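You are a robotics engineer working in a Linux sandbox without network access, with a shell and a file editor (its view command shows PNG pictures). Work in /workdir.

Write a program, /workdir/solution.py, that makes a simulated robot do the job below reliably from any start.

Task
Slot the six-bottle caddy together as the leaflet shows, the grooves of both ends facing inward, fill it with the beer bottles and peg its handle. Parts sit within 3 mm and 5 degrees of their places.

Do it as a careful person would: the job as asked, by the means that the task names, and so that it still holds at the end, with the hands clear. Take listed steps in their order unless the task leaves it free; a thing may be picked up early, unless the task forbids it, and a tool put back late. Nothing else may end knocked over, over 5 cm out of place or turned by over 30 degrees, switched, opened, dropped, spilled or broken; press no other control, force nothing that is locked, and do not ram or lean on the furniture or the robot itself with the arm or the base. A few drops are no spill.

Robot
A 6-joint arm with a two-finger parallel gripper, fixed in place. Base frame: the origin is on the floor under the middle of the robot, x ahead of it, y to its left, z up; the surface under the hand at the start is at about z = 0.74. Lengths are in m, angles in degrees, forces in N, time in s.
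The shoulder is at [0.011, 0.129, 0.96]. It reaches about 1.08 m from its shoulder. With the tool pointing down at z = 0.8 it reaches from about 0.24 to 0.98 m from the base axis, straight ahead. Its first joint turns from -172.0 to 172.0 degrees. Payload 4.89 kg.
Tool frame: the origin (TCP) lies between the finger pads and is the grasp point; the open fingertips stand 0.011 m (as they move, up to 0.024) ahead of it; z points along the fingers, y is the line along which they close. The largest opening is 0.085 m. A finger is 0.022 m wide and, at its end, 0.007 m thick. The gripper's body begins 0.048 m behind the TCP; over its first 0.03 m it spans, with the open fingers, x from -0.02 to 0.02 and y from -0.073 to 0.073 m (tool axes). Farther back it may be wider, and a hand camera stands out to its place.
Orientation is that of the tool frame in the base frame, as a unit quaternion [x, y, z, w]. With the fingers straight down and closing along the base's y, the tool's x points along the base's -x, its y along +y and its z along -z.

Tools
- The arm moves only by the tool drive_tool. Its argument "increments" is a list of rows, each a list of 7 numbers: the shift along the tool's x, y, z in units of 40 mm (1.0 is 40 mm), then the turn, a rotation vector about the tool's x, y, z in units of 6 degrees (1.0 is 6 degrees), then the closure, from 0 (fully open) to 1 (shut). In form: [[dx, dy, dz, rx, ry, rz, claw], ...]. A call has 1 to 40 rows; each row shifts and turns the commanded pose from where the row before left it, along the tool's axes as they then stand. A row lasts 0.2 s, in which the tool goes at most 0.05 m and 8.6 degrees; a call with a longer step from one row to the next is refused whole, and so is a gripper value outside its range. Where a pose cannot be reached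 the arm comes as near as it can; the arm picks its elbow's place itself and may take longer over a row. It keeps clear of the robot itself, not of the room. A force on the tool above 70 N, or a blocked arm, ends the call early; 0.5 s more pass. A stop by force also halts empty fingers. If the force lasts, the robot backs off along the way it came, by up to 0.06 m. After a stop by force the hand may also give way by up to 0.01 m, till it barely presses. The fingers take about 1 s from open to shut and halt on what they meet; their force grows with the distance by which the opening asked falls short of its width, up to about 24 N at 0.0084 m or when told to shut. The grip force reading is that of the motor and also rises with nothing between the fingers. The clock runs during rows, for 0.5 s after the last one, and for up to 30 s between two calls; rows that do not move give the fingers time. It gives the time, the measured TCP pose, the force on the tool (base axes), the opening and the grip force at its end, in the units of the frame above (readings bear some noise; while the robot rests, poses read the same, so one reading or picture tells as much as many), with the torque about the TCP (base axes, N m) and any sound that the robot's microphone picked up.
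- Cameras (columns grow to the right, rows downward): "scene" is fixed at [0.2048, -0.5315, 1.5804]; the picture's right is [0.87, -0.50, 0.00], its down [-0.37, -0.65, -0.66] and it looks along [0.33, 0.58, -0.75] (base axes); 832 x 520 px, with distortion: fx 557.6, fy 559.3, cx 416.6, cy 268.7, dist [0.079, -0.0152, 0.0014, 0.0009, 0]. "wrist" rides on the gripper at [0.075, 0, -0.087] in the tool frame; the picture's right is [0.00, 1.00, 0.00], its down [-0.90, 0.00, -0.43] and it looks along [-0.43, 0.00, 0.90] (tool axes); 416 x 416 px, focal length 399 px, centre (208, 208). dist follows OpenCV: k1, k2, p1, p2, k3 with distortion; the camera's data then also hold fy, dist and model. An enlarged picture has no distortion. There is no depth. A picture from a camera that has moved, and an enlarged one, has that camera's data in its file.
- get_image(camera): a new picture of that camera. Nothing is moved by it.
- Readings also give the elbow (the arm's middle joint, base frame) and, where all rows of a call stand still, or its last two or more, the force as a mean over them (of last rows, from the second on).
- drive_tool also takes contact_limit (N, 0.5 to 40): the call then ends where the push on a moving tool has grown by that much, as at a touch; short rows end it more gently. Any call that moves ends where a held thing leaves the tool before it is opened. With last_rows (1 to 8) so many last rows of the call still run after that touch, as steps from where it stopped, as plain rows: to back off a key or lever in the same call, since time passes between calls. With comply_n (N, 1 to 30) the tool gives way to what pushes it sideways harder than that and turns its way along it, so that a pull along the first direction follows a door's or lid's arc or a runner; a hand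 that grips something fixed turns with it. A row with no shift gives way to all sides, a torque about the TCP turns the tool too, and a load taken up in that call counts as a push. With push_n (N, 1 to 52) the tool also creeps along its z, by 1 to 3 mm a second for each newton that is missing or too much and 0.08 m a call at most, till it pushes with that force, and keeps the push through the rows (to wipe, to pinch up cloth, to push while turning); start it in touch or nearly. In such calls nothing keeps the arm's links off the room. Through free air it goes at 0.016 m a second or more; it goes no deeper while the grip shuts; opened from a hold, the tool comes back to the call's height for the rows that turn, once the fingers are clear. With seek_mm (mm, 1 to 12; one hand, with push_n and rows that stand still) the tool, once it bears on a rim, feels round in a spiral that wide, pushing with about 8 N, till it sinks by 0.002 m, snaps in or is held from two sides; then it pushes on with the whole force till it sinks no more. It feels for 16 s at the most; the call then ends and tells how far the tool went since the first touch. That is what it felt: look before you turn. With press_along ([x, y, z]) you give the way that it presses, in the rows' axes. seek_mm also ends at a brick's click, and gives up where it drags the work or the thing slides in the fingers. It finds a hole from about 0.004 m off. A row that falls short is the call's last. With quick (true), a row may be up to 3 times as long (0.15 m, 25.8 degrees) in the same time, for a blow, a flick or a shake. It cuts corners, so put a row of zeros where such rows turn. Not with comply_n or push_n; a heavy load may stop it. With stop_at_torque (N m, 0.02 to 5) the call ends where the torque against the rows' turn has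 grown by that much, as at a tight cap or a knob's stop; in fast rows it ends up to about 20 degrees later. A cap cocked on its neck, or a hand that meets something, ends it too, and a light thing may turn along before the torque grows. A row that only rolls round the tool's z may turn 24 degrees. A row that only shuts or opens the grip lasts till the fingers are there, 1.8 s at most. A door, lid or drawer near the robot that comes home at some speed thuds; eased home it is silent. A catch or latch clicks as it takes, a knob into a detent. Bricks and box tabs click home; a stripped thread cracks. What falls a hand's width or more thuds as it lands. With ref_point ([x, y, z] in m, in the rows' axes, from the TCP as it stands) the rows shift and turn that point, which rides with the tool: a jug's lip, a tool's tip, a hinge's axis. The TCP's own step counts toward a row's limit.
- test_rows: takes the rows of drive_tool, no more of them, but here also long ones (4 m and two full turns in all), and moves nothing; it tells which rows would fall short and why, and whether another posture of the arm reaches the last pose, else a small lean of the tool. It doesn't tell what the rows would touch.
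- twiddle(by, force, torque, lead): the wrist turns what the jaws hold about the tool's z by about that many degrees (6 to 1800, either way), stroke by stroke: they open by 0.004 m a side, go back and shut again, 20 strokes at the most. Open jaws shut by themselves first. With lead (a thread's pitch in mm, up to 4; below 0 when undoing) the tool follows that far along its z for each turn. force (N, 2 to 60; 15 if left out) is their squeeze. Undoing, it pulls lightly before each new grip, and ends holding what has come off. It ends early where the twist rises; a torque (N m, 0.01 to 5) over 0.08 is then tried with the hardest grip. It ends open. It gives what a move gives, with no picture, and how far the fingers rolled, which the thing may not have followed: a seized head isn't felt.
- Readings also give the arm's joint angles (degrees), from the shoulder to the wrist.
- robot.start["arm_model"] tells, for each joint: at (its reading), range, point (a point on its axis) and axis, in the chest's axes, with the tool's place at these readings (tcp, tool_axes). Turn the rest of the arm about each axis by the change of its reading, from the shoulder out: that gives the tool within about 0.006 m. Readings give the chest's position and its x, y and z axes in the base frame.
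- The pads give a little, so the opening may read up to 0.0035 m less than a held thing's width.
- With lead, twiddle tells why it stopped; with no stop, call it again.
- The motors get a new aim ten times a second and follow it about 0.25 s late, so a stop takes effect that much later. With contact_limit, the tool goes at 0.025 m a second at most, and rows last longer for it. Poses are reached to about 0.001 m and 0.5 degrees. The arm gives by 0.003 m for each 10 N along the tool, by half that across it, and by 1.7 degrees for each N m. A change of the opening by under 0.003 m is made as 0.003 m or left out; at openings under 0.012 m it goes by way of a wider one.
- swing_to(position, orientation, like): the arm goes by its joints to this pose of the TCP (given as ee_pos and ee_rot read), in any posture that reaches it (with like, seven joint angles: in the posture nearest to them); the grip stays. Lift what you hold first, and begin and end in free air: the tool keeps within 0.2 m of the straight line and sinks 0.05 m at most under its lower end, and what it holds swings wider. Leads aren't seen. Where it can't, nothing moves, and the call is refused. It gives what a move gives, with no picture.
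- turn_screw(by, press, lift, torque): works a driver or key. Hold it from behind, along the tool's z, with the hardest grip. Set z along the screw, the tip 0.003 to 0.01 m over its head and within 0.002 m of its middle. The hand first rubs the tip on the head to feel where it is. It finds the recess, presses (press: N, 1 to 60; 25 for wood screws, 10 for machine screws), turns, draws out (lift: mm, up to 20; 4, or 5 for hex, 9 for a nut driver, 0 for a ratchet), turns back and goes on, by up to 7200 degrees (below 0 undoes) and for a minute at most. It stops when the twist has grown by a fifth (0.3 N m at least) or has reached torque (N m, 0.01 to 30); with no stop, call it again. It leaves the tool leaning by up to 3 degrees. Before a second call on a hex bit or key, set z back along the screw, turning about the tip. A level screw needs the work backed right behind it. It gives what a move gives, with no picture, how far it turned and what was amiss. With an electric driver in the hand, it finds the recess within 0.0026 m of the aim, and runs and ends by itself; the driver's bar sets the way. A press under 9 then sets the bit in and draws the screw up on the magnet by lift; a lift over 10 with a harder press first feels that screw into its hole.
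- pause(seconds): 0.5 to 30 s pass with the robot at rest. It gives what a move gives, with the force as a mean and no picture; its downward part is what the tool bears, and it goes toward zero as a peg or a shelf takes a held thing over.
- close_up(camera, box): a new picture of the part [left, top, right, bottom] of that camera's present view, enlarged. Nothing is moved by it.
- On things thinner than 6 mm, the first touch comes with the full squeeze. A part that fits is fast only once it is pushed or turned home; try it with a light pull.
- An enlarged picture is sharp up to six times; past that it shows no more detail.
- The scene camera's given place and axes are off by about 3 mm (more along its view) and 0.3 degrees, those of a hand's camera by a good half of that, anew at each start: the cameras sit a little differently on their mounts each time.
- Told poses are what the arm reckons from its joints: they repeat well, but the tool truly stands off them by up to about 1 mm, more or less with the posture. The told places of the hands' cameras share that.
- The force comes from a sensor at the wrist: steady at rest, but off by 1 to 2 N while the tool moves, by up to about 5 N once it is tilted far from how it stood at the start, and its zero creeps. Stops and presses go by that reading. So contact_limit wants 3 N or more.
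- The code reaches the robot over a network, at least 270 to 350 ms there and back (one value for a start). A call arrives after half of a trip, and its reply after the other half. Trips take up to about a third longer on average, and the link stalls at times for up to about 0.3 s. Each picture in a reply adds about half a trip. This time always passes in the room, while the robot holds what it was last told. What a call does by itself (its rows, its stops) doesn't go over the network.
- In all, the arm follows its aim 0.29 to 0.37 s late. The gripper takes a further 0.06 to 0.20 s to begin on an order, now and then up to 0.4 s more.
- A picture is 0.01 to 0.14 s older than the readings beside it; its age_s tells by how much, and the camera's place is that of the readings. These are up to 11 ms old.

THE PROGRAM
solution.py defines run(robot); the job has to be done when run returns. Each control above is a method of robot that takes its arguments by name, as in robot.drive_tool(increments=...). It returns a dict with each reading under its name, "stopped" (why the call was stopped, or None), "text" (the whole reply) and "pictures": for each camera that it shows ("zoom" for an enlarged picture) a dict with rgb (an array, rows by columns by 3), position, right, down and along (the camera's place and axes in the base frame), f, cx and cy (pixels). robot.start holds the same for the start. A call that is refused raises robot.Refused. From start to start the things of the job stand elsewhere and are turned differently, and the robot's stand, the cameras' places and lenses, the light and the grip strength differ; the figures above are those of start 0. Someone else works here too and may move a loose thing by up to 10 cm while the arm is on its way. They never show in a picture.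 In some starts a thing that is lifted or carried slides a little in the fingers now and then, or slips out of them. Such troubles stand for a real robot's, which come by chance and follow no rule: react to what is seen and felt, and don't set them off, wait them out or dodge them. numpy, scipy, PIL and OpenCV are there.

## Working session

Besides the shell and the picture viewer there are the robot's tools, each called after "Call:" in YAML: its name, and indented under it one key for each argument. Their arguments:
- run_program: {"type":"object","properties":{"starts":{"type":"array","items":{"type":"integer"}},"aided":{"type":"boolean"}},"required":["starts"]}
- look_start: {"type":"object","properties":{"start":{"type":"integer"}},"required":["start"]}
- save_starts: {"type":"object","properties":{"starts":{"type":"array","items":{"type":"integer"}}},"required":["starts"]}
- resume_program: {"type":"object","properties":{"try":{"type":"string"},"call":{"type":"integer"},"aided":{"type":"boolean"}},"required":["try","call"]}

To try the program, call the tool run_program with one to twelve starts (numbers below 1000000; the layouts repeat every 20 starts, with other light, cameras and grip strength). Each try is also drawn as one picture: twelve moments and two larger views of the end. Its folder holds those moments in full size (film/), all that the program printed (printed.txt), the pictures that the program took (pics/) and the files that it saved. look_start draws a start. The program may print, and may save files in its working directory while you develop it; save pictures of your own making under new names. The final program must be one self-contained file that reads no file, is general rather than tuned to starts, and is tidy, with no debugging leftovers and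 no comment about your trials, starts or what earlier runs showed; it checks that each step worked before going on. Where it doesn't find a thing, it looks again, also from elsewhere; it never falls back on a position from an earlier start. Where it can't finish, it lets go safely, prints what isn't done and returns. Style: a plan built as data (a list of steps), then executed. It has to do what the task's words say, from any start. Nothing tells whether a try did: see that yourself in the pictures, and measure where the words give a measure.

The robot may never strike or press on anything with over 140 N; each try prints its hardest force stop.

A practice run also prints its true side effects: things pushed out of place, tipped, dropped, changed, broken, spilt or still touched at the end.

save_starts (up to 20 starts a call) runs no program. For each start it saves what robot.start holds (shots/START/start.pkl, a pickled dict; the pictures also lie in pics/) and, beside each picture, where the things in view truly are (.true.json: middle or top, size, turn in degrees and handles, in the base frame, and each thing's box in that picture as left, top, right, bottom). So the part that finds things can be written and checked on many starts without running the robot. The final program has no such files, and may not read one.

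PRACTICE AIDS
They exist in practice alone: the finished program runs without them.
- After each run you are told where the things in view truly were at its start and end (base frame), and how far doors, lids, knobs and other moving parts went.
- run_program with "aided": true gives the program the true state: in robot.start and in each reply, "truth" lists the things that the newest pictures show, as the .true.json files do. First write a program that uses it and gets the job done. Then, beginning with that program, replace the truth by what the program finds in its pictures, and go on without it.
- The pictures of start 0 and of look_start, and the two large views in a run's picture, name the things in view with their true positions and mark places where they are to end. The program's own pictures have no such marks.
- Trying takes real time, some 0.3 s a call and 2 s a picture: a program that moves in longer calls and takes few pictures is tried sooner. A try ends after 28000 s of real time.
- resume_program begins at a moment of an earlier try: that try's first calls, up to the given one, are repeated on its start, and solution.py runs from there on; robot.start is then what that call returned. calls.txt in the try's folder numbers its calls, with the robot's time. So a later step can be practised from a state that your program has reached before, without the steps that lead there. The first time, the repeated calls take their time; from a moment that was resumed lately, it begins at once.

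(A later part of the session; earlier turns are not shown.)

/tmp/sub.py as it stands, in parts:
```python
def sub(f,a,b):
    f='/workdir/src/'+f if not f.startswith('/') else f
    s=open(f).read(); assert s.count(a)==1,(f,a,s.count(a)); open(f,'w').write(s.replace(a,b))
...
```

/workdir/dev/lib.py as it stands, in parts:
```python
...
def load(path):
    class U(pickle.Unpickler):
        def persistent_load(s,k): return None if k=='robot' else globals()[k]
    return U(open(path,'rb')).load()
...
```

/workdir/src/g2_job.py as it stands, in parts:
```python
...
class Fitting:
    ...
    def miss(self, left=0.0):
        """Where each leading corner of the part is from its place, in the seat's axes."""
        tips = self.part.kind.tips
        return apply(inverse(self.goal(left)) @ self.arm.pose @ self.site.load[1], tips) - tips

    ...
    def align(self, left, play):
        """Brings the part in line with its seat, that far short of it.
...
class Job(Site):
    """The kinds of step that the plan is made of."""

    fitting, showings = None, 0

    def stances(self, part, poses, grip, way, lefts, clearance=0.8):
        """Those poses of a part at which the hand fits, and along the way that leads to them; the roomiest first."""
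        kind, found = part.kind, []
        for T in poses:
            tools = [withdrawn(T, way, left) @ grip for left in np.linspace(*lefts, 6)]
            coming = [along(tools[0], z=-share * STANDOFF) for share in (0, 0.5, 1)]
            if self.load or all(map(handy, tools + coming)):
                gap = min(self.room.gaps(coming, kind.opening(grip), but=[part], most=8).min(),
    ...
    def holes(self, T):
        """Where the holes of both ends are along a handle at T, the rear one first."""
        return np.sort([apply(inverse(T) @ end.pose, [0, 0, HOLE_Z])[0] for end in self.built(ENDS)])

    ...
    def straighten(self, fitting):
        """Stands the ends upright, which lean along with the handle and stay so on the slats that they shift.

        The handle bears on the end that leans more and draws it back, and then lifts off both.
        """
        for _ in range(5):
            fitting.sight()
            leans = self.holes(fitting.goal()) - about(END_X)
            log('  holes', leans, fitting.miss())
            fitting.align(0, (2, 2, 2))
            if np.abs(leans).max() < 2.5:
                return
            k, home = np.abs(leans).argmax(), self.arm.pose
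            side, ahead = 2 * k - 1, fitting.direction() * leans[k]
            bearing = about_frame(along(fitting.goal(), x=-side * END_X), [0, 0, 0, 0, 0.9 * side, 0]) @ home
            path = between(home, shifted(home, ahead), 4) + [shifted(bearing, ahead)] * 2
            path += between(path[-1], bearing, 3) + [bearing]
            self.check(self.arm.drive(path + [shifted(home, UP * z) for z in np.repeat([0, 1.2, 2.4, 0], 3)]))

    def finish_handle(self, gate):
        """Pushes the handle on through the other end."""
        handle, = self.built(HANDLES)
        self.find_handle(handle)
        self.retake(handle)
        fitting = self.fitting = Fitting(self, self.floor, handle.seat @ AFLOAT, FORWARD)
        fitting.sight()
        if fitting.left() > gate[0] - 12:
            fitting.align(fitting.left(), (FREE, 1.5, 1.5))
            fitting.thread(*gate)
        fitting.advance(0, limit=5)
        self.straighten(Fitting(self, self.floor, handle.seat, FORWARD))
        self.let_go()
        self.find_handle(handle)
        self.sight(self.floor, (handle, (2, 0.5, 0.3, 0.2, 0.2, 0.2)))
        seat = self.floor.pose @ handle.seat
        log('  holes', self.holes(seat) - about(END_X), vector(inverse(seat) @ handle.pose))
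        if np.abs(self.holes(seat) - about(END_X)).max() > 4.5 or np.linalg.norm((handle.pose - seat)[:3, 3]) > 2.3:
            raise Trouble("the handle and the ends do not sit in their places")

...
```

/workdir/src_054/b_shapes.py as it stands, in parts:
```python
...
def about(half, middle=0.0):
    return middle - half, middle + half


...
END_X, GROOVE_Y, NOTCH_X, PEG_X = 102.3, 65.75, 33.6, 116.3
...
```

```bash
cd /workdir; cat > /tmp/e.py <<'EOF'
import sys; sys.path.insert(0,'/tmp')
from sub import *
j='g2_job.py'
sub(j,'fitting.align(0, (2, 2, 2))','fitting.align(0, (1.2, 2, 2))')
sub(j,'    fitting, showings = None, 0\n','    fitting, showings, handle_slack = None, 0, 1.0\n')
sub(j,'''        if np.abs(self.holes(seat) - about(END_X)).max() > 4.5 or np.linalg.norm((handle.pose - seat)[:3, 3]) > 2.3:
            raise''','''        miss, leans = (inverse(seat) @ handle.pose)[:3, 3], self.holes(seat) - about(END_X)
        if np.abs(leans).max() > 4.5 or np.linalg.norm(miss) > 2.3 or abs(miss[0]) > self.handle_slack:
            self.handle_slack += 0.3
            raise''')
EOF
python3 /tmp/e.py; dev/build.sh; rm -rf runs/053_*
```

```text
(no output)
```

Call:
run_program:
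  starts: [187,188,189,190,191,192,193,194,195,196,197,198]
  aided: false

```text
start 187: the program ran to its end; ended at 1384 s after 702 calls; force stops 0; side effects: none; picture: runs/055_start187/film.png
truly, at the start (base frame, m): caddy floor middle [0.642, 0.181, 0.749], turned -99.0 degrees; caddy end middle [0.711, 0.601, 0.854], turned -95.0 degrees; handle peg middle [0.563, -0.045, 0.766], turned 90.0 degrees; caddy end middle [0.672, -0.249, 0.854], turned 90.0 degrees; handle peg middle [0.663, -0.045, 0.766], turned 90.0 degrees; maple slat middle [0.685, 0.519, 0.765], turned -5.0 degrees; maple slat middle [0.676, 0.418, 0.765], turned -5.0 degrees; red slat middle [0.688, 0.553, 0.765], turned -5.0 degrees; red slat middle [0.679, 0.451, 0.765], turned -5.0 degrees; maple slat middle [0.673, 0.384, 0.765], turned -5.0 degrees; maple slat middle [0.682, 0.485, 0.765], turned -5.0 degrees; long divider middle [0.504, 0.501, 0.784], turned -95.0 degrees; short divider middle [0.554, 0.57, 0.781], turned -95.0 degrees; short divider middle [0.541, 0.425, 0.781], turned -95.0 degrees; small beer bottle middle [0.513, -0.104, 0.837], turned -150.0 degrees; small beer bottle middle [0.613, -0.105, 0.837], turned -125.0 degrees
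truly, at the end (base frame, m): caddy floor middle [0.642, 0.181, 0.749], turned -99.0 degrees; caddy end middle [0.626, 0.079, 0.852], turned 81.0 degrees; handle peg middle [0.622, 0.065, 0.952], turned 125.0 degrees; caddy end middle [0.658, 0.282, 0.852], turned -99.0 degrees; handle peg middle [0.661, 0.295, 0.952], turned 96.0 degrees; maple slat middle [0.707, 0.17, 0.828], turned 81.0 degrees; red slat middle [0.577, 0.192, 0.8], turned 81.0 degrees; maple slat middle [0.577, 0.191, 0.828], turned 81.0 degrees; maple slat middle [0.577, 0.192, 0.772], turned 81.0 degrees; long divider middle [0.642, 0.181, 0.785], turned -99.0 degrees; short divider middle [0.647, 0.213, 0.788], turned 171.0 degrees; small beer bottle middle [0.598, 0.12, 0.841], turned 170.0 degrees; small beer bottle middle [0.609, 0.185, 0.841], turned -105.0 degrees; small beer bottle middle [0.62, 0.252, 0.841], turned -20.0 degrees; small beer bottle middle [0.664, 0.109, 0.841], turned 6.0 degrees; small beer bottle middle [0.675, 0.175, 0.841], turned -29.0 degrees
done

start 188: the program ran to its end; ended at 1458 s after 754 calls; force stops 0; side effects: none; picture: runs/055_start188/film.png
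truly, at the start (base frame, m): caddy floor middle [0.705, 0.06, 0.749], turned -169.0 degrees; caddy end middle [0.742, 0.513, 0.854], turned -88.0 degrees; handle peg middle [0.637, -0.141, 0.766], turned 90.0 degrees; caddy end middle [0.745, -0.346, 0.854], turned 90.0 degrees; handle peg middle [0.737, -0.142, 0.766], turned 90.0 degrees; maple slat middle [0.727, 0.429, 0.765], turned 2.0 degrees; maple slat middle [0.731, 0.327, 0.765], turned 2.0 degrees; red slat middle [0.726, 0.463, 0.765], turned 2.0 degrees; red slat middle [0.73, 0.361, 0.765], turned 2.0 degrees; maple slat middle [0.732, 0.293, 0.765], turned 2.0 degrees; maple slat middle [0.728, 0.395, 0.765], turned 2.0 degrees; long divider middle [0.549, 0.388, 0.784], turned -88.0 degrees; short divider middle [0.59, 0.462, 0.781], turned -88.0 degrees; short divider middle [0.596, 0.317, 0.781], turned -88.0 degrees; small beer bottle middle [0.587, -0.201, 0.837], turned -150.0 degrees; small beer bottle middle [0.687, -0.202, 0.837], turned -125.0 degrees
truly, at the end (base frame, m): caddy floor middle [0.705, 0.06, 0.749], turned -169.0 degrees; caddy end middle [0.806, 0.079, 0.852], turned -169.0 degrees; handle peg middle [0.591, 0.038, 0.952], turned 107.0 degrees; caddy end middle [0.605, 0.041, 0.852], turned 11.0 degrees; handle peg middle [0.82, 0.083, 0.952], turned 27.0 degrees; maple slat middle [0.718, -0.004, 0.772], turned 11.0 degrees; maple slat middle [0.718, -0.005, 0.828], turned 11.0 degrees; red slat middle [0.718, -0.005, 0.8], turned 11.0 degrees; red slat middle [0.694, 0.125, 0.8], turned 11.0 degrees; maple slat middle [0.694, 0.125, 0.828], turned 11.0 degrees; maple slat middle [0.693, 0.125, 0.772], turned 11.0 degrees; long divider middle [0.706, 0.06, 0.785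], turned -169.0 degrees; short divider middle [0.672, 0.054, 0.788], turned -79.0 degrees; short divider middle [0.739, 0.067, 0.788], turned -79.0 degrees; small beer bottle middle [0.633, 0.08, 0.841], turned -110.0 degrees; small beer bottle middle [0.7, 0.093, 0.841], turned -87.0 degrees
Trying again: the handle and the ends do not sit in their places.
19 662 the handle and the ends do not sit in their places
done

start 189: the program ran to its end; ended at 1522 s after 767 calls; force stops 0; side effects: none; picture: runs/055_start189/film.png
truly, at the start (base frame, m): caddy floor middle [0.738, 0.189, 0.749], turned -92.0 degrees; caddy end middle [0.782, 0.608, 0.854], turned -90.0 degrees; handle peg middle [0.639, -0.036, 0.766], turned 91.0 degrees; caddy end middle [0.753, -0.238, 0.854], turned 91.0 degrees; handle peg middle [0.739, -0.035, 0.766], turned 91.0 degrees; maple slat middle [0.764, 0.524, 0.765], turned 0.0 degrees; maple slat middle [0.764, 0.422, 0.765], turned 0.0 degrees; red slat middle [0.764, 0.558, 0.765], turned 0.0 degrees; red slat middle [0.764, 0.456, 0.765], turned 0.0 degrees; maple slat middle [0.764, 0.388, 0.765], turned 0.0 degrees; maple slat middle [0.764, 0.49, 0.765], turned 0.0 degrees; long divider middle [0.585, 0.49, 0.784], turned -90.0 degrees; short divider middle [0.629, 0.563, 0.781], turned -90.0 degrees; short divider middle [0.629, 0.417, 0.781], turned -90.0 degrees; small beer bottle middle [0.59, -0.097, 0.837], turned -149.0 degrees; small beer bottle middle [0.69, -0.095, 0.837], turned -124.0 degrees
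truly, at the end (base frame, m): caddy floor middle [0.738, 0.189, 0.749], turned -92.0 degrees; caddy end middle [0.734, 0.086, 0.852], turned 88.0 degrees; handle peg middle [0.732, 0.071, 0.952], turned 133.0 degrees; caddy end middle [0.742, 0.291, 0.852], turned -92.0 degrees; handle peg middle [0.742, 0.304, 0.952], turned 103.0 degrees; maple slat middle [0.804, 0.186, 0.828], turned 88.0 degrees; red slat middle [0.672, 0.192, 0.8], turned 88.0 degrees; maple slat middle [0.672, 0.192, 0.828], turned 88.0 degrees; maple slat middle [0.672, 0.192, 0.772], turned 88.0 degrees; long divider middle [0.738, 0.189, 0.785], turned -92.0 degrees; short divider middle [0.736, 0.155, 0.788], turned -3.0 degrees; short divider middle [0.74, 0.222, 0.788], turned 178.0 degrees; small beer bottle middle [0.702, 0.123, 0.841], turned 178.0 degrees; small beer bottle middle [0.705, 0.19, 0.841], turned -97.0 degrees; small beer bottle middle [0.707, 0.256, 0.841], turned -9.0 degrees; small beer bottle middle [0.769, 0.12, 0.841], turned 13.0 degrees
Trying again: the handle and the ends do not sit in their places.
19 670 the handle and the ends do not sit in their places
done

start 190: the program ran to its end; ended at 1408 s after 690 calls; force stops 0; side effects: none; picture: runs/055_start190/film.png
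truly, at the start (base frame, m): caddy floor middle [0.75, 0.135, 0.749], turned -97.0 degrees; caddy end middle [0.732, 0.558, 0.854], turned -90.0 degrees; handle peg middle [0.609, -0.091, 0.766], turned 89.0 degrees; caddy end middle [0.717, -0.296, 0.854], turned 89.0 degrees; handle peg middle [0.709, -0.092, 0.766], turned 89.0 degrees; maple slat middle [0.714, 0.474, 0.765], turned 0.0 degrees; maple slat middle [0.714, 0.372, 0.765], turned 0.0 degrees; red slat middle [0.714, 0.508, 0.765], turned 0.0 degrees; red slat middle [0.714, 0.406, 0.765], turned 0.0 degrees; maple slat middle [0.714, 0.338, 0.765], turned 0.0 degrees; maple slat middle [0.714, 0.44, 0.765], turned 0.0 degrees; long divider middle [0.535, 0.44, 0.784], turned -90.0 degrees; short divider middle [0.579, 0.513, 0.781], turned -90.0 degrees; short divider middle [0.579, 0.367, 0.781], turned -90.0 degrees; small beer bottle middle [0.558, -0.151, 0.837], turned -151.0 degrees; small beer bottle middle [0.658, -0.152, 0.837], turned -126.0 degrees
truly, at the end (base frame, m): caddy floor middle [0.751, 0.135, 0.749], turned -98.0 degrees; caddy end middle [0.737, 0.033, 0.852], turned 82.0 degrees; handle peg middle [0.736, 0.018, 0.952], turned 128.0 degrees; caddy end middle [0.764, 0.236, 0.852], turned -98.0 degrees; handle peg middle [0.765, 0.25, 0.952], turned 98.0 degrees; maple slat middle [0.816, 0.127, 0.828], turned 82.0 degrees; red slat middle [0.816, 0.126, 0.8], turned 83.0 degrees; red slat middle [0.686, 0.144, 0.8], turned 82.0 degrees; maple slat middle [0.685, 0.144, 0.828], turned 82.0 degrees; maple slat middle [0.685, 0.143, 0.772], turned 83.0 degrees; long divider middle [0.751, 0.135, 0.785], turned -98.0 degrees; short divider middle [0.746, 0.101, 0.788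], turned 172.0 degrees; short divider middle [0.756, 0.168, 0.788], turned 172.0 degrees; small beer bottle middle [0.708, 0.073, 0.841], turned 172.0 degrees; small beer bottle middle [0.717, 0.139, 0.841], turned -102.0 degrees; small beer bottle middle [0.726, 0.204, 0.841], turned -18.0 degrees
done

start 191: the program ran to its end; ended at 1792 s after 844 calls; force stops 0; side effects: none; picture: runs/055_start191/film.png
truly, at the start (base frame, m): caddy floor middle [0.76, 0.034, 0.749], turned -95.0 degrees; caddy end middle [0.782, 0.458, 0.854], turned -90.0 degrees; caddy end middle [0.782, -0.386, 0.854], turned 90.0 degrees; handle peg middle [0.596, -0.447, 0.746], turned 9.0 degrees; maple slat middle [0.764, 0.374, 0.765], turned 0.0 degrees; maple slat middle [0.764, 0.272, 0.765], turned 0.0 degrees; red slat middle [0.764, 0.408, 0.765], turned 0.0 degrees; red slat middle [0.764, 0.306, 0.765], turned 0.0 degrees; maple slat middle [0.764, 0.238, 0.765], turned 0.0 degrees; maple slat middle [0.764, 0.34, 0.765], turned 0.0 degrees; long divider middle [0.585, 0.34, 0.784], turned -90.0 degrees; short divider middle [0.629, 0.413, 0.781], turned -90.0 degrees; short divider middle [0.629, 0.267, 0.781], turned -90.0 degrees; small beer bottle middle [0.622, -0.242, 0.837], turned -150.0 degrees; small beer bottle middle [0.722, -0.242, 0.837], turned -125.0 degrees; small beer bottle middle [0.822, -0.242, 0.837], turned -100.0 degrees
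truly, at the end (base frame, m): caddy floor middle [0.76, 0.034, 0.749], turned -95.0 degrees; caddy end middle [0.769, 0.135, 0.852], turned -95.0 degrees; handle peg middle [0.77, 0.151, 0.952], turned -16.0 degrees; caddy end middle [0.751, -0.069, 0.852], turned 85.0 degrees; handle peg middle [0.75, -0.082, 0.952], turned 99.0 degrees; maple slat middle [0.826, 0.026, 0.828], turned -95.0 degrees; red slat middle [0.826, 0.026, 0.8], turned -95.0 degrees; red slat middle [0.694, 0.038, 0.8], turned -95.0 degrees; maple slat middle [0.694, 0.038, 0.828], turned -95.0 degrees; maple slat middle [0.694, 0.038, 0.772], turned -95.0 degrees; long divider middle [0.76, 0.034, 0.785], turned -95.0 degrees; short divider middle [0.757, 0.0, 0.788], turned 175.0 degrees; short divider middle [0.763, 0.068, 0.788], turned 175.0 degrees; small beer bottle middle [0.72, -0.03, 0.841], turned 175.0 degrees; small beer bottle middle [0.727, 0.036, 0.841], turned -100.0 degrees; small beer bottle middle [0.732, 0.103, 0.841], turned -15.0 degrees
Trying again: the short divider slipped out of the fingers.
10 311 the short divider slipped out of the fingers
Trying again: the peg is not where it was.
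20 717 the peg is not where it was
Trying again: the peg is not where it was.
21 783 the peg is not where it was
done

start 192: the program ran to its end; ended at 1451 s after 766 calls; force stops 0; side effects: none; picture: runs/055_start192/film.png
truly, at the start (base frame, m): caddy floor middle [0.7, 0.037, 0.749], turned -80.0 degrees; caddy end middle [0.732, 0.458, 0.854], turned -90.0 degrees; handle peg middle [0.628, -0.194, 0.766], turned 92.0 degrees; caddy end middle [0.744, -0.394, 0.854], turned 92.0 degrees; handle peg middle [0.728, -0.191, 0.766], turned 92.0 degrees; maple slat middle [0.714, 0.374, 0.765], turned 0.0 degrees; maple slat middle [0.714, 0.272, 0.765], turned 0.0 degrees; red slat middle [0.714, 0.408, 0.765], turned 0.0 degrees; red slat middle [0.714, 0.306, 0.765], turned 0.0 degrees; maple slat middle [0.714, 0.238, 0.765], turned 0.0 degrees; maple slat middle [0.714, 0.34, 0.765], turned 0.0 degrees; long divider middle [0.535, 0.34, 0.784], turned -90.0 degrees; short divider middle [0.579, 0.413, 0.781], turned -90.0 degrees; short divider middle [0.579, 0.267, 0.781], turned -90.0 degrees; small beer bottle middle [0.58, -0.255, 0.837], turned -148.0 degrees; small beer bottle middle [0.68, -0.252, 0.837], turned -123.0 degrees
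truly, at the end (base frame, m): caddy floor middle [0.701, 0.037, 0.749], turned -80.0 degrees; caddy end middle [0.719, -0.064, 0.852], turned 100.0 degrees; handle peg middle [0.679, 0.154, 0.952], turned 116.0 degrees; caddy end middle [0.682, 0.138, 0.852], turned -80.0 degrees; handle peg middle [0.721, -0.076, 0.952], turned 145.0 degrees; maple slat middle [0.636, 0.024, 0.772], turned -80.0 degrees; maple slat middle [0.636, 0.024, 0.828], turned -80.0 degrees; red slat middle [0.636, 0.024, 0.8], turned -80.0 degrees; maple slat middle [0.766, 0.048, 0.828], turned -80.0 degrees; long divider middle [0.7, 0.037, 0.785], turned 100.0 degrees; short divider middle [0.695, 0.071, 0.788], turned -170.0 degrees; short divider middle [0.707, 0.004, 0.788], turned -170.0 degrees; small beer bottle middle [0.721, 0.109, 0.841], turned 160.0 degrees; small beer bottle middle [0.733, 0.043, 0.841], turned -114.0 degrees; small beer bottle middle [0.746, -0.022, 0.841], turned -149.0 degrees; small beer bottle middle [0.655, 0.097, 0.841], turned 56.0 degrees
done

start 193: the program ran to its end; ended at 1504 s after 750 calls; force stops 0; side effects: none; picture: runs/055_start193/film.png
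truly, at the start (base frame, m): caddy floor middle [0.591, 0.142, 0.749], turned -4.0 degrees; caddy end middle [0.657, 0.549, 0.854], turned -100.0 degrees; handle peg middle [0.37, -0.1, 0.746], turned -97.0 degrees; caddy end middle [0.632, -0.286, 0.854], turned 90.0 degrees; handle peg middle [0.622, -0.082, 0.766], turned 90.0 degrees; maple slat middle [0.625, 0.469, 0.765], turned -10.0 degrees; maple slat middle [0.608, 0.369, 0.765], turned -10.0 degrees; red slat middle [0.631, 0.503, 0.765], turned -10.0 degrees; red slat middle [0.614, 0.402, 0.765], turned -10.0 degrees; maple slat middle [0.602, 0.335, 0.765], turned -10.0 degrees; maple slat middle [0.619, 0.436, 0.765], turned -10.0 degrees; long divider middle [0.443, 0.466, 0.784], turned -100.0 degrees; short divider middle [0.499, 0.53, 0.781], turned -100.0 degrees; short divider middle [0.474, 0.386, 0.781], turned -100.0 degrees; small beer bottle middle [0.472, -0.142, 0.837], turned -150.0 degrees; small beer bottle middle [0.572, -0.142, 0.837], turned -125.0 degrees
truly, at the end (base frame, m): caddy floor middle [0.592, 0.144, 0.749], turned -5.0 degrees; caddy end middle [0.694, 0.136, 0.852], turned 175.0 degrees; handle peg middle [0.476, 0.153, 0.952], turned 3.0 degrees; caddy end middle [0.49, 0.153, 0.852], turned -5.0 degrees; handle peg middle [0.709, 0.135, 0.952], turned -139.0 degrees; maple slat middle [0.586, 0.079, 0.828], turned -5.0 degrees; red slat middle [0.598, 0.21, 0.8], turned -5.0 degrees; maple slat middle [0.597, 0.21, 0.828], turned -5.0 degrees; maple slat middle [0.598, 0.21, 0.772], turned -5.0 degrees; long divider middle [0.592, 0.144, 0.785], turned 175.0 degrees; short divider middle [0.558, 0.147, 0.788], turned -94.0 degrees; short divider middle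 [0.625, 0.142, 0.788], turned 85.0 degrees; small beer bottle middle [0.527, 0.183, 0.841], turned -125.0 degrees; small beer bottle middle [0.594, 0.177, 0.841], turned -100.0 degrees; small beer bottle middle [0.661, 0.172, 0.841], turned -74.0 degrees; small beer bottle middle [0.522, 0.117, 0.841], turned -49.0 degrees
Trying again: the peg is not where it was.
21 694 the peg is not where it was
Trying again: no way to bring the peg to its place.
21 712 no way to bring the peg to its place
done

start 194: the program ran to its end; ended at 1455 s after 702 calls; force stops 0; side effects: none; picture: runs/055_start194/film.png
truly, at the start (base frame, m): caddy floor middle [0.701, 0.119, 0.749], turned -89.0 degrees; caddy end middle [0.711, 0.555, 0.854], turned -92.0 degrees; handle peg middle [0.585, -0.098, 0.766], turned 92.0 degrees; caddy end middle [0.701, -0.299, 0.854], turned 92.0 degrees; handle peg middle [0.684, -0.095, 0.766], turned 92.0 degrees; maple slat middle [0.691, 0.472, 0.765], turned -2.0 degrees; maple slat middle [0.688, 0.37, 0.765], turned -2.0 degrees; red slat middle [0.692, 0.506, 0.765], turned -2.0 degrees; red slat middle [0.689, 0.404, 0.765], turned -2.0 degrees; maple slat middle [0.687, 0.336, 0.765], turned -2.0 degrees; maple slat middle [0.69, 0.438, 0.765], turned -2.0 degrees; long divider middle [0.511, 0.443, 0.784], turned -92.0 degrees; short divider middle [0.557, 0.514, 0.781], turned -92.0 degrees; short divider middle [0.553, 0.369, 0.781], turned -92.0 degrees; small beer bottle middle [0.537, -0.16, 0.837], turned -148.0 degrees; small beer bottle middle [0.637, -0.157, 0.837], turned -123.0 degrees
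truly, at the end (base frame, m): caddy floor middle [0.701, 0.118, 0.749], turned -89.0 degrees; caddy end middle [0.698, 0.221, 0.852], turned -89.0 degrees; handle peg middle [0.703, 0.002, 0.952], turned 137.0 degrees; caddy end middle [0.704, 0.016, 0.852], turned 91.0 degrees; handle peg middle [0.698, 0.236, 0.952], turned 107.0 degrees; maple slat middle [0.767, 0.12, 0.828], turned -89.0 degrees; red slat middle [0.635, 0.117, 0.8], turned -88.0 degrees; maple slat middle [0.635, 0.117, 0.828], turned -88.0 degrees; maple slat middle [0.635, 0.117, 0.772], turned -88.0 degrees; long divider middle [0.701, 0.119, 0.785], turned 91.0 degrees; short divider middle [0.702, 0.085, 0.788], turned -178.0 degrees; short divider middle [0.7, 0.153, 0.788], turned -179.0 degrees; small beer bottle middle [0.668, 0.051, 0.841], turned -179.0 degrees; small beer bottle middle [0.667, 0.119, 0.841], turned -94.0 degrees; small beer bottle middle [0.666, 0.187, 0.841], turned -8.0 degrees; small beer bottle middle [0.737, 0.052, 0.841], turned 17.0 degrees
done

start 195: the program ran to its end; ended at 1418 s after 699 calls; force stops 0; side effects: none; picture: runs/055_start195/film.png
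truly, at the start (base frame, m): caddy floor middle [0.773, 0.065, 0.749], turned 174.0 degrees; caddy end middle [0.806, 0.494, 0.854], turned -104.0 degrees; handle peg middle [0.644, -0.144, 0.766], turned 90.0 degrees; caddy end middle [0.755, -0.348, 0.854], turned 90.0 degrees; handle peg middle [0.744, -0.144, 0.766], turned 90.0 degrees; maple slat middle [0.769, 0.417, 0.765], turned -14.0 degrees; maple slat middle [0.744, 0.318, 0.765], turned -14.0 degrees; red slat middle [0.777, 0.45, 0.765], turned -14.0 degrees; red slat middle [0.752, 0.351, 0.765], turned -14.0 degrees; maple slat middle [0.736, 0.285, 0.765], turned -14.0 degrees; maple slat middle [0.76, 0.384, 0.765], turned -14.0 degrees; long divider middle [0.587, 0.427, 0.784], turned -104.0 degrees; short divider middle [0.647, 0.487, 0.781], turned -104.0 degrees; short divider middle [0.612, 0.345, 0.781], turned -104.0 degrees; small beer bottle middle [0.595, -0.204, 0.837], turned -150.0 degrees; small beer bottle middle [0.695, -0.204, 0.837], turned -125.0 degrees
truly, at the end (base frame, m): caddy floor middle [0.773, 0.065, 0.749], turned 174.0 degrees; caddy end middle [0.672, 0.076, 0.852], turned -6.0 degrees; handle peg middle [0.659, 0.078, 0.952], turned 114.0 degrees; caddy end middle [0.875, 0.055, 0.852], turned 174.0 degrees; handle peg middle [0.89, 0.052, 0.952], turned -141.0 degrees; maple slat middle [0.767, 0.0, 0.772], turned -6.0 degrees; maple slat middle [0.767, 0.0, 0.828], turned -6.0 degrees; red slat middle [0.767, 0.0, 0.8], turned -6.0 degrees; red slat middle [0.781, 0.131, 0.8], turned -6.0 degrees; maple slat middle [0.781, 0.131, 0.828], turned -6.0 degrees; maple slat middle [0.78, 0.13, 0.772], turned -6.0 degrees; long divider middle [0.773, 0.065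, 0.785], turned 174.0 degrees; short divider middle [0.74, 0.069, 0.788], turned -96.0 degrees; short divider middle [0.807, 0.062, 0.788], turned -96.0 degrees; small beer bottle middle [0.71, 0.105, 0.841], turned -126.0 degrees; small beer bottle middle [0.776, 0.099, 0.841], turned -101.0 degrees
Trying again: the handle and the ends do not sit in their places.
19 615 the handle and the ends do not sit in their places
done

start 196: the program ran to its end; ended at 1567 s after 760 calls; force stops 0; side effects: none; picture: runs/055_start196/film.png
truly, at the start (base frame, m): caddy floor middle [0.71, 0.184, 0.749], turned -93.0 degrees; caddy end middle [0.736, 0.605, 0.854], turned -96.0 degrees; handle peg middle [0.607, -0.042, 0.766], turned 91.0 degrees; caddy end middle [0.722, -0.244, 0.854], turned 91.0 degrees; handle peg middle [0.707, -0.04, 0.766], turned 91.0 degrees; maple slat middle [0.709, 0.523, 0.765], turned -6.0 degrees; maple slat middle [0.699, 0.421, 0.765], turned -6.0 degrees; red slat middle [0.713, 0.557, 0.765], turned -6.0 degrees; red slat middle [0.702, 0.455, 0.765], turned -6.0 degrees; maple slat middle [0.695, 0.388, 0.765], turned -6.0 degrees; maple slat middle [0.706, 0.489, 0.765], turned -6.0 degrees; long divider middle [0.528, 0.508, 0.784], turned -96.0 degrees; short divider middle [0.579, 0.576, 0.781], turned -96.0 degrees; short divider middle [0.564, 0.431, 0.781], turned -96.0 degrees; small beer bottle middle [0.559, -0.104, 0.837], turned -149.0 degrees; small beer bottle middle [0.658, -0.101, 0.837], turned -124.0 degrees
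truly, at the end (base frame, m): caddy floor middle [0.711, 0.184, 0.749], turned -93.0 degrees; caddy end middle [0.705, 0.082, 0.852], turned 87.0 degrees; handle peg middle [0.704, 0.067, 0.952], turned 132.0 degrees; caddy end middle [0.716, 0.286, 0.852], turned -93.0 degrees; handle peg middle [0.717, 0.3, 0.952], turned 102.0 degrees; maple slat middle [0.777, 0.181, 0.772], turned 87.0 degrees; maple slat middle [0.777, 0.18, 0.828], turned 87.0 degrees; red slat middle [0.777, 0.18, 0.8], turned 87.0 degrees; red slat middle [0.645, 0.187, 0.8], turned 87.0 degrees; maple slat middle [0.645, 0.187, 0.828], turned 87.0 degrees; maple slat middle [0.645, 0.188, 0.772], turned 87.0 degrees; long divider middle [0.711, 0.184, 0.785], turned -93.0 degrees; short divider middle [0.709, 0.151, 0.788], turned -3.0 degrees; short divider middle [0.713, 0.218, 0.788], turned 177.0 degrees; small beer bottle middle [0.673, 0.119, 0.841], turned 179.0 degrees; small beer bottle middle [0.677, 0.186, 0.841], turned -98.0 degrees
Trying again: the handle and the ends do not sit in their places.
19 673 the handle and the ends do not sit in their places
done

start 197: the program ran to its end; ended at 1716 s after 827 calls; force stops 0; side effects: none; picture: runs/055_start197/film.png
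truly, at the start (base frame, m): caddy floor middle [0.644, 0.192, 0.749], turned -86.0 degrees; caddy end middle [0.666, 0.614, 0.854], turned -88.0 degrees; handle peg middle [0.74, -0.15, 0.762], turned 88.0 degrees; caddy end middle [0.632, -0.236, 0.854], turned 90.0 degrees; handle peg middle [0.622, -0.032, 0.766], turned 90.0 degrees; maple slat middle [0.651, 0.529, 0.765], turned 2.0 degrees; maple slat middle [0.654, 0.427, 0.765], turned 2.0 degrees; red slat middle [0.65, 0.563, 0.765], turned 2.0 degrees; red slat middle [0.653, 0.461, 0.765], turned 2.0 degrees; maple slat middle [0.655, 0.393, 0.765], turned 2.0 degrees; maple slat middle [0.652, 0.495, 0.765], turned 2.0 degrees; long divider middle [0.473, 0.489, 0.784], turned -88.0 degrees; short divider middle [0.515, 0.564, 0.781], turned -88.0 degrees; short divider middle [0.52, 0.418, 0.781], turned -88.0 degrees; small beer bottle middle [0.472, -0.092, 0.837], turned -150.0 degrees; small beer bottle middle [0.572, -0.092, 0.837], turned -125.0 degrees
truly, at the end (base frame, m): caddy floor middle [0.644, 0.192, 0.749], turned -86.0 degrees; caddy end middle [0.637, 0.294, 0.852], turned -86.0 degrees; handle peg middle [0.652, 0.075, 0.952], turned 102.0 degrees; caddy end middle [0.651, 0.09, 0.852], turned 94.0 degrees; handle peg middle [0.635, 0.308, 0.952], turned 109.0 degrees; maple slat middle [0.71, 0.196, 0.828], turned 94.0 degrees; red slat middle [0.579, 0.186, 0.8], turned 94.0 degrees; maple slat middle [0.578, 0.186, 0.828], turned 94.0 degrees; maple slat middle [0.578, 0.187, 0.772], turned 94.0 degrees; short divider middle [0.646, 0.159, 0.788], turned -176.0 degrees; short divider middle [0.641, 0.225, 0.788], turned -176.0 degrees; small beer bottle middle [0.615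, 0.123, 0.841], turned -176.0 degrees; small beer bottle middle [0.61, 0.19, 0.841], turned -91.0 degrees; small beer bottle middle [0.606, 0.257, 0.841], turned -6.0 degrees; small beer bottle middle [0.682, 0.127, 0.841], turned 20.0 degrees; small beer bottle middle [0.676, 0.194, 0.841], turned -20.0 degrees
Trying again: the end slipped out of the fingers.
1 42 the end slipped out of the fingers
Trying again: the handle and the ends do not sit in their places.
19 681 the handle and the ends do not sit in their places
Trying again: the handle and the ends do not sit in their places.
19 714 the handle and the ends do not sit in their places
Trying again: the peg is not where it was.
21 774 the peg is not where it was
done

start 198: the program ran to its end; ended at 1346 s after 701 calls; force stops 0; side effects: none; picture: runs/055_start198/film.png
truly, at the start (base frame, m): caddy floor middle [0.7, 0.078, 0.749], turned -173.0 degrees; caddy end middle [0.751, 0.509, 0.854], turned -91.0 degrees; handle peg middle [0.598, -0.154, 0.766], turned 97.0 degrees; caddy end middle [0.733, -0.342, 0.854], turned 97.0 degrees; handle peg middle [0.697, -0.141, 0.766], turned 97.0 degrees; maple slat middle [0.731, 0.426, 0.765], turned -1.0 degrees; maple slat middle [0.729, 0.324, 0.765], turned -1.0 degrees; red slat middle [0.732, 0.46, 0.765], turned -1.0 degrees; red slat middle [0.73, 0.358, 0.765], turned -1.0 degrees; maple slat middle [0.728, 0.29, 0.765], turned -1.0 degrees; maple slat middle [0.731, 0.392, 0.765], turned -1.0 degrees; long divider middle [0.552, 0.396, 0.784], turned -91.0 degrees; short divider middle [0.597, 0.468, 0.781], turned -91.0 degrees; short divider middle [0.594, 0.322, 0.781], turned -91.0 degrees; small beer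 bottle middle [0.556, -0.22, 0.837], turned -143.0 degrees; small beer bottle middle [0.655, -0.207, 0.837], turned -118.0 degrees
truly, at the end (base frame, m): caddy floor middle [0.701, 0.075, 0.749], turned -174.0 degrees; caddy end middle [0.803, 0.087, 0.852], turned -174.0 degrees; handle peg middle [0.585, 0.062, 0.952], turned 105.0 degrees; caddy end middle [0.599, 0.064, 0.852], turned 6.0 degrees; handle peg middle [0.817, 0.09, 0.952], turned 22.0 degrees; maple slat middle [0.709, 0.01, 0.772], turned 7.0 degrees; maple slat middle [0.709, 0.01, 0.828], turned 6.0 degrees; red slat middle [0.709, 0.01, 0.8], turned 6.0 degrees; maple slat middle [0.694, 0.141, 0.828], turned 6.0 degrees; long divider middle [0.701, 0.075, 0.785], turned -174.0 degrees; short divider middle [0.669, 0.072, 0.788], turned -84.0 degrees; short divider middle [0.735, 0.079, 0.788], turned 97.0 degrees; small beer bottle middle [0.63, 0.1, 0.841], turned -84.0 degrees; small beer bottle middle [0.699, 0.109, 0.841], turned -90.0 degrees; small beer bottle middle [0.764, 0.116, 0.841], turned -63.0 degrees; small beer bottle middle [0.638, 0.034, 0.841], turned -39.0 degrees
done
```

```bash
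cd /workdir; cat > /tmp/m5.py <<'EOF'
import numpy as np,glob,json,re
D={187:(642,181,-99,(626,79),(658,282),(622,65),(661,295)),188:(705,60,-169,(806,79),(605,41),(591,38),(820,83)),
189:(738,189,-92,(734,86),(742,291),(732,71),(742,304)),190:(751,135,-97.6,(737,33),(764,236),(736,18),(765,250)),
191:(760,34,-95,(769,135),(751,-69),(770,151),(750,-82)),192:(701,37,-80,(719,-64),(682,138),(679,154),(721,-76)),
193:(592,144,-5,(694,136),(490,153),(476,153),(709,135)),194:(701,118,-89,(698,221),(704,16),(703,2),(698,236)),
195:(773,65,174,(672,76),(875,55),(659,78),(890,52)),196:(711,184,-93,(705,82),(716,286),(704,67),(717,300)),
197:(644,192,-86,(637,294),(651,90),(652,75),(635,308)),198:(701,75,-173.6,(803,87),(599,64),(585,62),(817,90))}
MOUNT = np.array([[0, -0.9027, -0.4303, 75.0], [1, 0, 0, 0], [0, -0.4303, 0.9027, -87.4], [0, 0, 0, 1]])
for s,(x,y,a,*P) in D.items():
    a=np.radians(a); R=np.array([[np.cos(a),np.sin(a)],[-np.sin(a),np.cos(a)]]); L=(np.array(P)-[x,y])@R.T
    E=L-np.c_[np.sign(L[:,0])*[102.3,102.3,116.3,116.3],np.zeros(4)]
    sg=0
    for f in sorted(glob.glob(f'/workdir/runs/055_start{s}/pics/*wrist.json'),key=lambda p:int(p.split('/')[-1].split('_')[0]))[-90:]:
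        c=json.load(open(f)); T=np.eye(4); T[:3,:3]=np.column_stack([c[k] for k in('right','down','along')]); T[:3,3]=np.array(c['position'])*1000
        t=(T@np.linalg.inv(MOUNT))[:3,3]; l=R@(t[:2]-[x,y])
        if abs(l[0])>200 and abs(l[1])<6 and 930<t[2]<970: sg=-np.sign(l[0])
    lines=open(f'/workdir/runs/055_start{s}/log.txt').read().splitlines()
    own=[re.findall(r'\[(.*?)\]',l)[1].split()[:2] for l in lines if l.startswith('  holes') and '[[' not in l]
    pegs=[re.findall(r'\[(.*?)\]',l)[0].split()[:2] for l in lines if l.startswith('  placed')][-2:]
    print(s,'true ahead %.1f'%(sg*E[2:,0].mean()),'pegs',np.linalg.norm(E[2:],axis=1).round(1),'own',own,'ownpegs',pegs)
EOF
python3 /tmp/m5.py
```

```text
187 true ahead -1.1 pegs [2.1 1.2] own [['-0.99', '0.04']] ownpegs [['0.27', '0.1'], ['0.36', '0.3']]
188 true ahead 0.6 pegs [0.3 1.2] own [['-1.51', '-0.11'], ['-0.1', '-0.51']] ownpegs [['-0.34', '-0.34'], ['0.48', '0.72']]
189 true ahead -1.5 pegs [2.6 1.2] own [['-1.14', '0.42'], ['-1.26', '0.38']] ownpegs [['0.44', '-0.2'], ['0.4', '0.24']]
190 true ahead -1.1 pegs [1.8 1.4] own [['-0.29', '-0.07']] ownpegs [['0.12', '-0.38'], ['0.43', '-0.34']]
191 true ahead -0.5 pegs [1.2 0.2] own [['-0.26', '-0.36']] ownpegs [['0.57', '-0.01'], ['-0.07', '-0.28']]
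192 true ahead -2.1 pegs [3.1 1.5] own [['-0.74', '-0.']] ownpegs [['-0.03', '-1.07'], ['0.36', '-0.03']]
193 true ahead 0.5 pegs [1.1 1.6] own [['0.15', '-0.68']] ownpegs [['0.05', '-0.57'], ['-0.26', '0.09']]
194 true ahead -1.0 pegs [0.3 2. ] own [['-0.99', '0.3']] ownpegs [['0.06', '0.19'], ['0.03', '0.4']]
195 true ahead 1.5 pegs [1.9 1.6] own [['-1.83', '-0.2'], ['0.93', '-0.42']] ownpegs [['-0.34', '0.02'], ['0.64', '0.21']]
196 true ahead -0.5 pegs [1.3 0.2] own [['-3.21', '0.43'], ['-0.92', '0.46']] ownpegs [['0.63', '0.06'], ['0.55', '0.5']]
197 true ahead -0.5 pegs [1.  0.9] own [['-1.54', '0.96'], ['-1.49', '0.02'], ['-1.35', '0.94']] ownpegs [['0.18', '-0.18'], ['1.07', '-0.39']]
198 true ahead 0.1 pegs [0.4 2.1] own [['-0.59', '-0.47']] ownpegs [['-0.66', '-0.01'], ['0.56', '0.27']]
```

```bash
cd /workdir; awk '/^STEP 19/,/^STEP 20/' runs/055_start189/log.txt | cut -c1-230 | grep -v '^   d' | tail -40
```

```text
STEP 19 handle, second end call 615 real 1354 cpu 120
  handle [617, 619, 621] [-102.07   -0.42    0.22    0.08   -0.12    0.67] [0.79 0.8  0.7 ] [0.37 4.99]
  fit [624, 625] [-0.28 -0.11  0.4   0.06  0.01 -0.04] [-0.04 -0.08  0.01  0.02 -0.22 -0.  ] [ 0.07  0.08  0.01 -0.05  0.24  0.01] sup [0.9  0.96 0.76 0.94 0.   0.96] [318 491  85 158   0 259] 0.5s
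  fit [627] [0.   0.13 0.   0.   0.   0.01] sup [0.96] [145] 0.0s
  fit [629] [ 0.    0.15  0.01  0.   -0.01 -0.07] sup [0.95] [138] 0.0s
  fit [631, 632] [-0.28  0.34  0.43  0.04 -0.01  0.08] [-0.02 -0.06  0.    0.02 -0.1   0.02] [ 0.05  0.09  0.01 -0.05  0.12 -0.01] [ 0.31  0.05 -0.05  0.    0.05 -0.09] sup [0.87 0.98 0.76 0.97 0.   0.94 0.93 0.96] [224 325  55 12
  align 634 [ 0.47 -0.06 -0.21]
  advance 39.0 -> 38.9
  fit [636, 637] [-0.08 -0.08  0.77  0.03  0.   -0.01] [ 0.01 -0.1   0.01  0.03 -0.11 -0.01] [ 0.22  0.04  0.01 -0.02  0.06 -0.03] [ 0.3   0.08 -0.03  0.01  0.03 -0.1 ] sup [0.86 0.99 0.   0.95 0.86 0.93 0.92 0.96] [139 347   0 16
  align 639 [-0.34 -0.02  0.37]
  feel [] level 34.0 left 15.7 miss [-15.7   -0.5    0.07] felt [0. 0. 0. 0. 0. 0.]
  advance 0.0 -> -0.5
  fit [652, 653] [ 0.2  -0.13  0.11  0.05  0.   -0.07] [-0.   -0.06  0.01  0.02 -0.2  -0.01] [-0.14  0.    0.   -0.05 -0.06  0.03] [ 0.43  0.01  0.01  0.   -0.19 -0.06] sup [0.95 0.98 0.   0.96 0.93 0.93 0.95 0.91] [113 364   0 18
  holes [0.33 7.88] [[0.62 0.27 1.85]]
  align 655 [-0.25 -0.08  0.81]
  fit [657, 658] [-0.3   0.13 -0.08  0.04  0.01  0.02] [-0.04 -0.02  0.01  0.02 -0.35  0.02] [-0.16 -0.01 -0.01 -0.02 -0.04  0.  ] [ 0.65 -0.02  0.04  0.   -0.13 -0.03] sup [0.95 0.98 0.   0.96 0.95 0.96 0.96 0.82] [106 357   0 18
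  holes [-0.13  0.09] [[ 0.29 -0.43  0.95]]
  align 660 [-0.13  0.19  1.05]
  handle [664, 666, 668] [-1.42  0.27  0.33  0.11 -0.    0.02] [0.91 0.72 0.67] [ 0.   -0.36]
  fit [669, 670] [ 0.05 -0.54  0.3   0.01  0.01 -0.05] [ 0.08 -0.06  0.01  0.03  0.04  0.03] [ 0.03  0.07  0.01 -0.04  0.19 -0.02] [ 0.29  0.15 -0.01 -0.01  0.05 -0.05] sup [0.84 0.99 0.96 0.95 0.83 0.96 0.8  0.77] [331 357  74 18
  holes [0.51 0.11] [-1.14  0.42 -0.01  0.1   0.05 -0.03]
TROUBLE 670 Trouble('the handle and the ends do not sit in their places')
  handle [675, 677, 679] [-1.52  0.61  0.24  0.06 -0.    0.03] [0.7  0.65 0.69] [ 0.01 -0.26]
  fit [682, 683] [ 0.7   0.69  0.09  0.05  0.08 -0.11] [-0.02 -0.08  0.01  0.03 -0.39  0.  ] [ 0.26 -0.04  0.   -0.01  0.1   0.04] sup [0.86 0.92 0.   0.96 0.94 0.96] [225 553   0 184 172 250] 1.1s
  fit [685] [ 0.    0.08 -0.    0.    0.   -0.06] sup [0.77] [155] 0.1s
  fit [687] [ 0.   -0.17 -0.    0.    0.   -0.12] sup [0.92] [118] 0.0s
  fit [689, 690] [-0.34  0.11  0.17  0.03  0.    0.12] [-0.04  0.01  0.    0.02 -0.25  0.02] [-0.02  0.02 -0.   -0.03 -0.07  0.02] [ 0.13  0.22  0.1  -0.01 -0.17  0.01] sup [0.77 0.99 0.   0.96 0.94 0.96 0.96 0.79] [105 357   0 17
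  advance 0.0 -> 0.7
  fit [691, 692] [-0.12  0.05  0.13  0.03  0.01 -0.01] [-0.04  0.    0.01  0.02 -0.28  0.02] [-0.05  0.03 -0.   -0.03 -0.03  0.02] [ 0.12  0.27  0.13 -0.01 -0.19  0.01] sup [0.86 0.99 0.   0.96 0.93 0.96 0.97 0.79] [104 355   0 17
  holes [-0.3  -0.27] [[-0.68  0.41  0.24]]
  align 693 [0.21 0.67 0.2 ]
  handle [697, 699, 701] [-1.59  0.26  0.66  0.09 -0.   -0.05] [0.9  0.7  0.76] [ 0.03 -0.32]
  fit [702, 703] [-0.1  -0.26  0.33  0.03  0.01  0.01] [ 0.05 -0.02  0.01  0.02 -0.01  0.02] [-0.01  0.06  0.01 -0.04  0.12  0.06] [ 0.33  0.13 -0.05 -0.    0.08 -0.02] sup [0.79 0.99 0.96 0.95 0.9  0.97 0.82 0.84] [333 359  72 18
  holes [0.5  0.17] [-1.26  0.38 -0.05  0.09  0.08 -0.06]
STEP 20 peg call 703 real 1552 cpu 144
```

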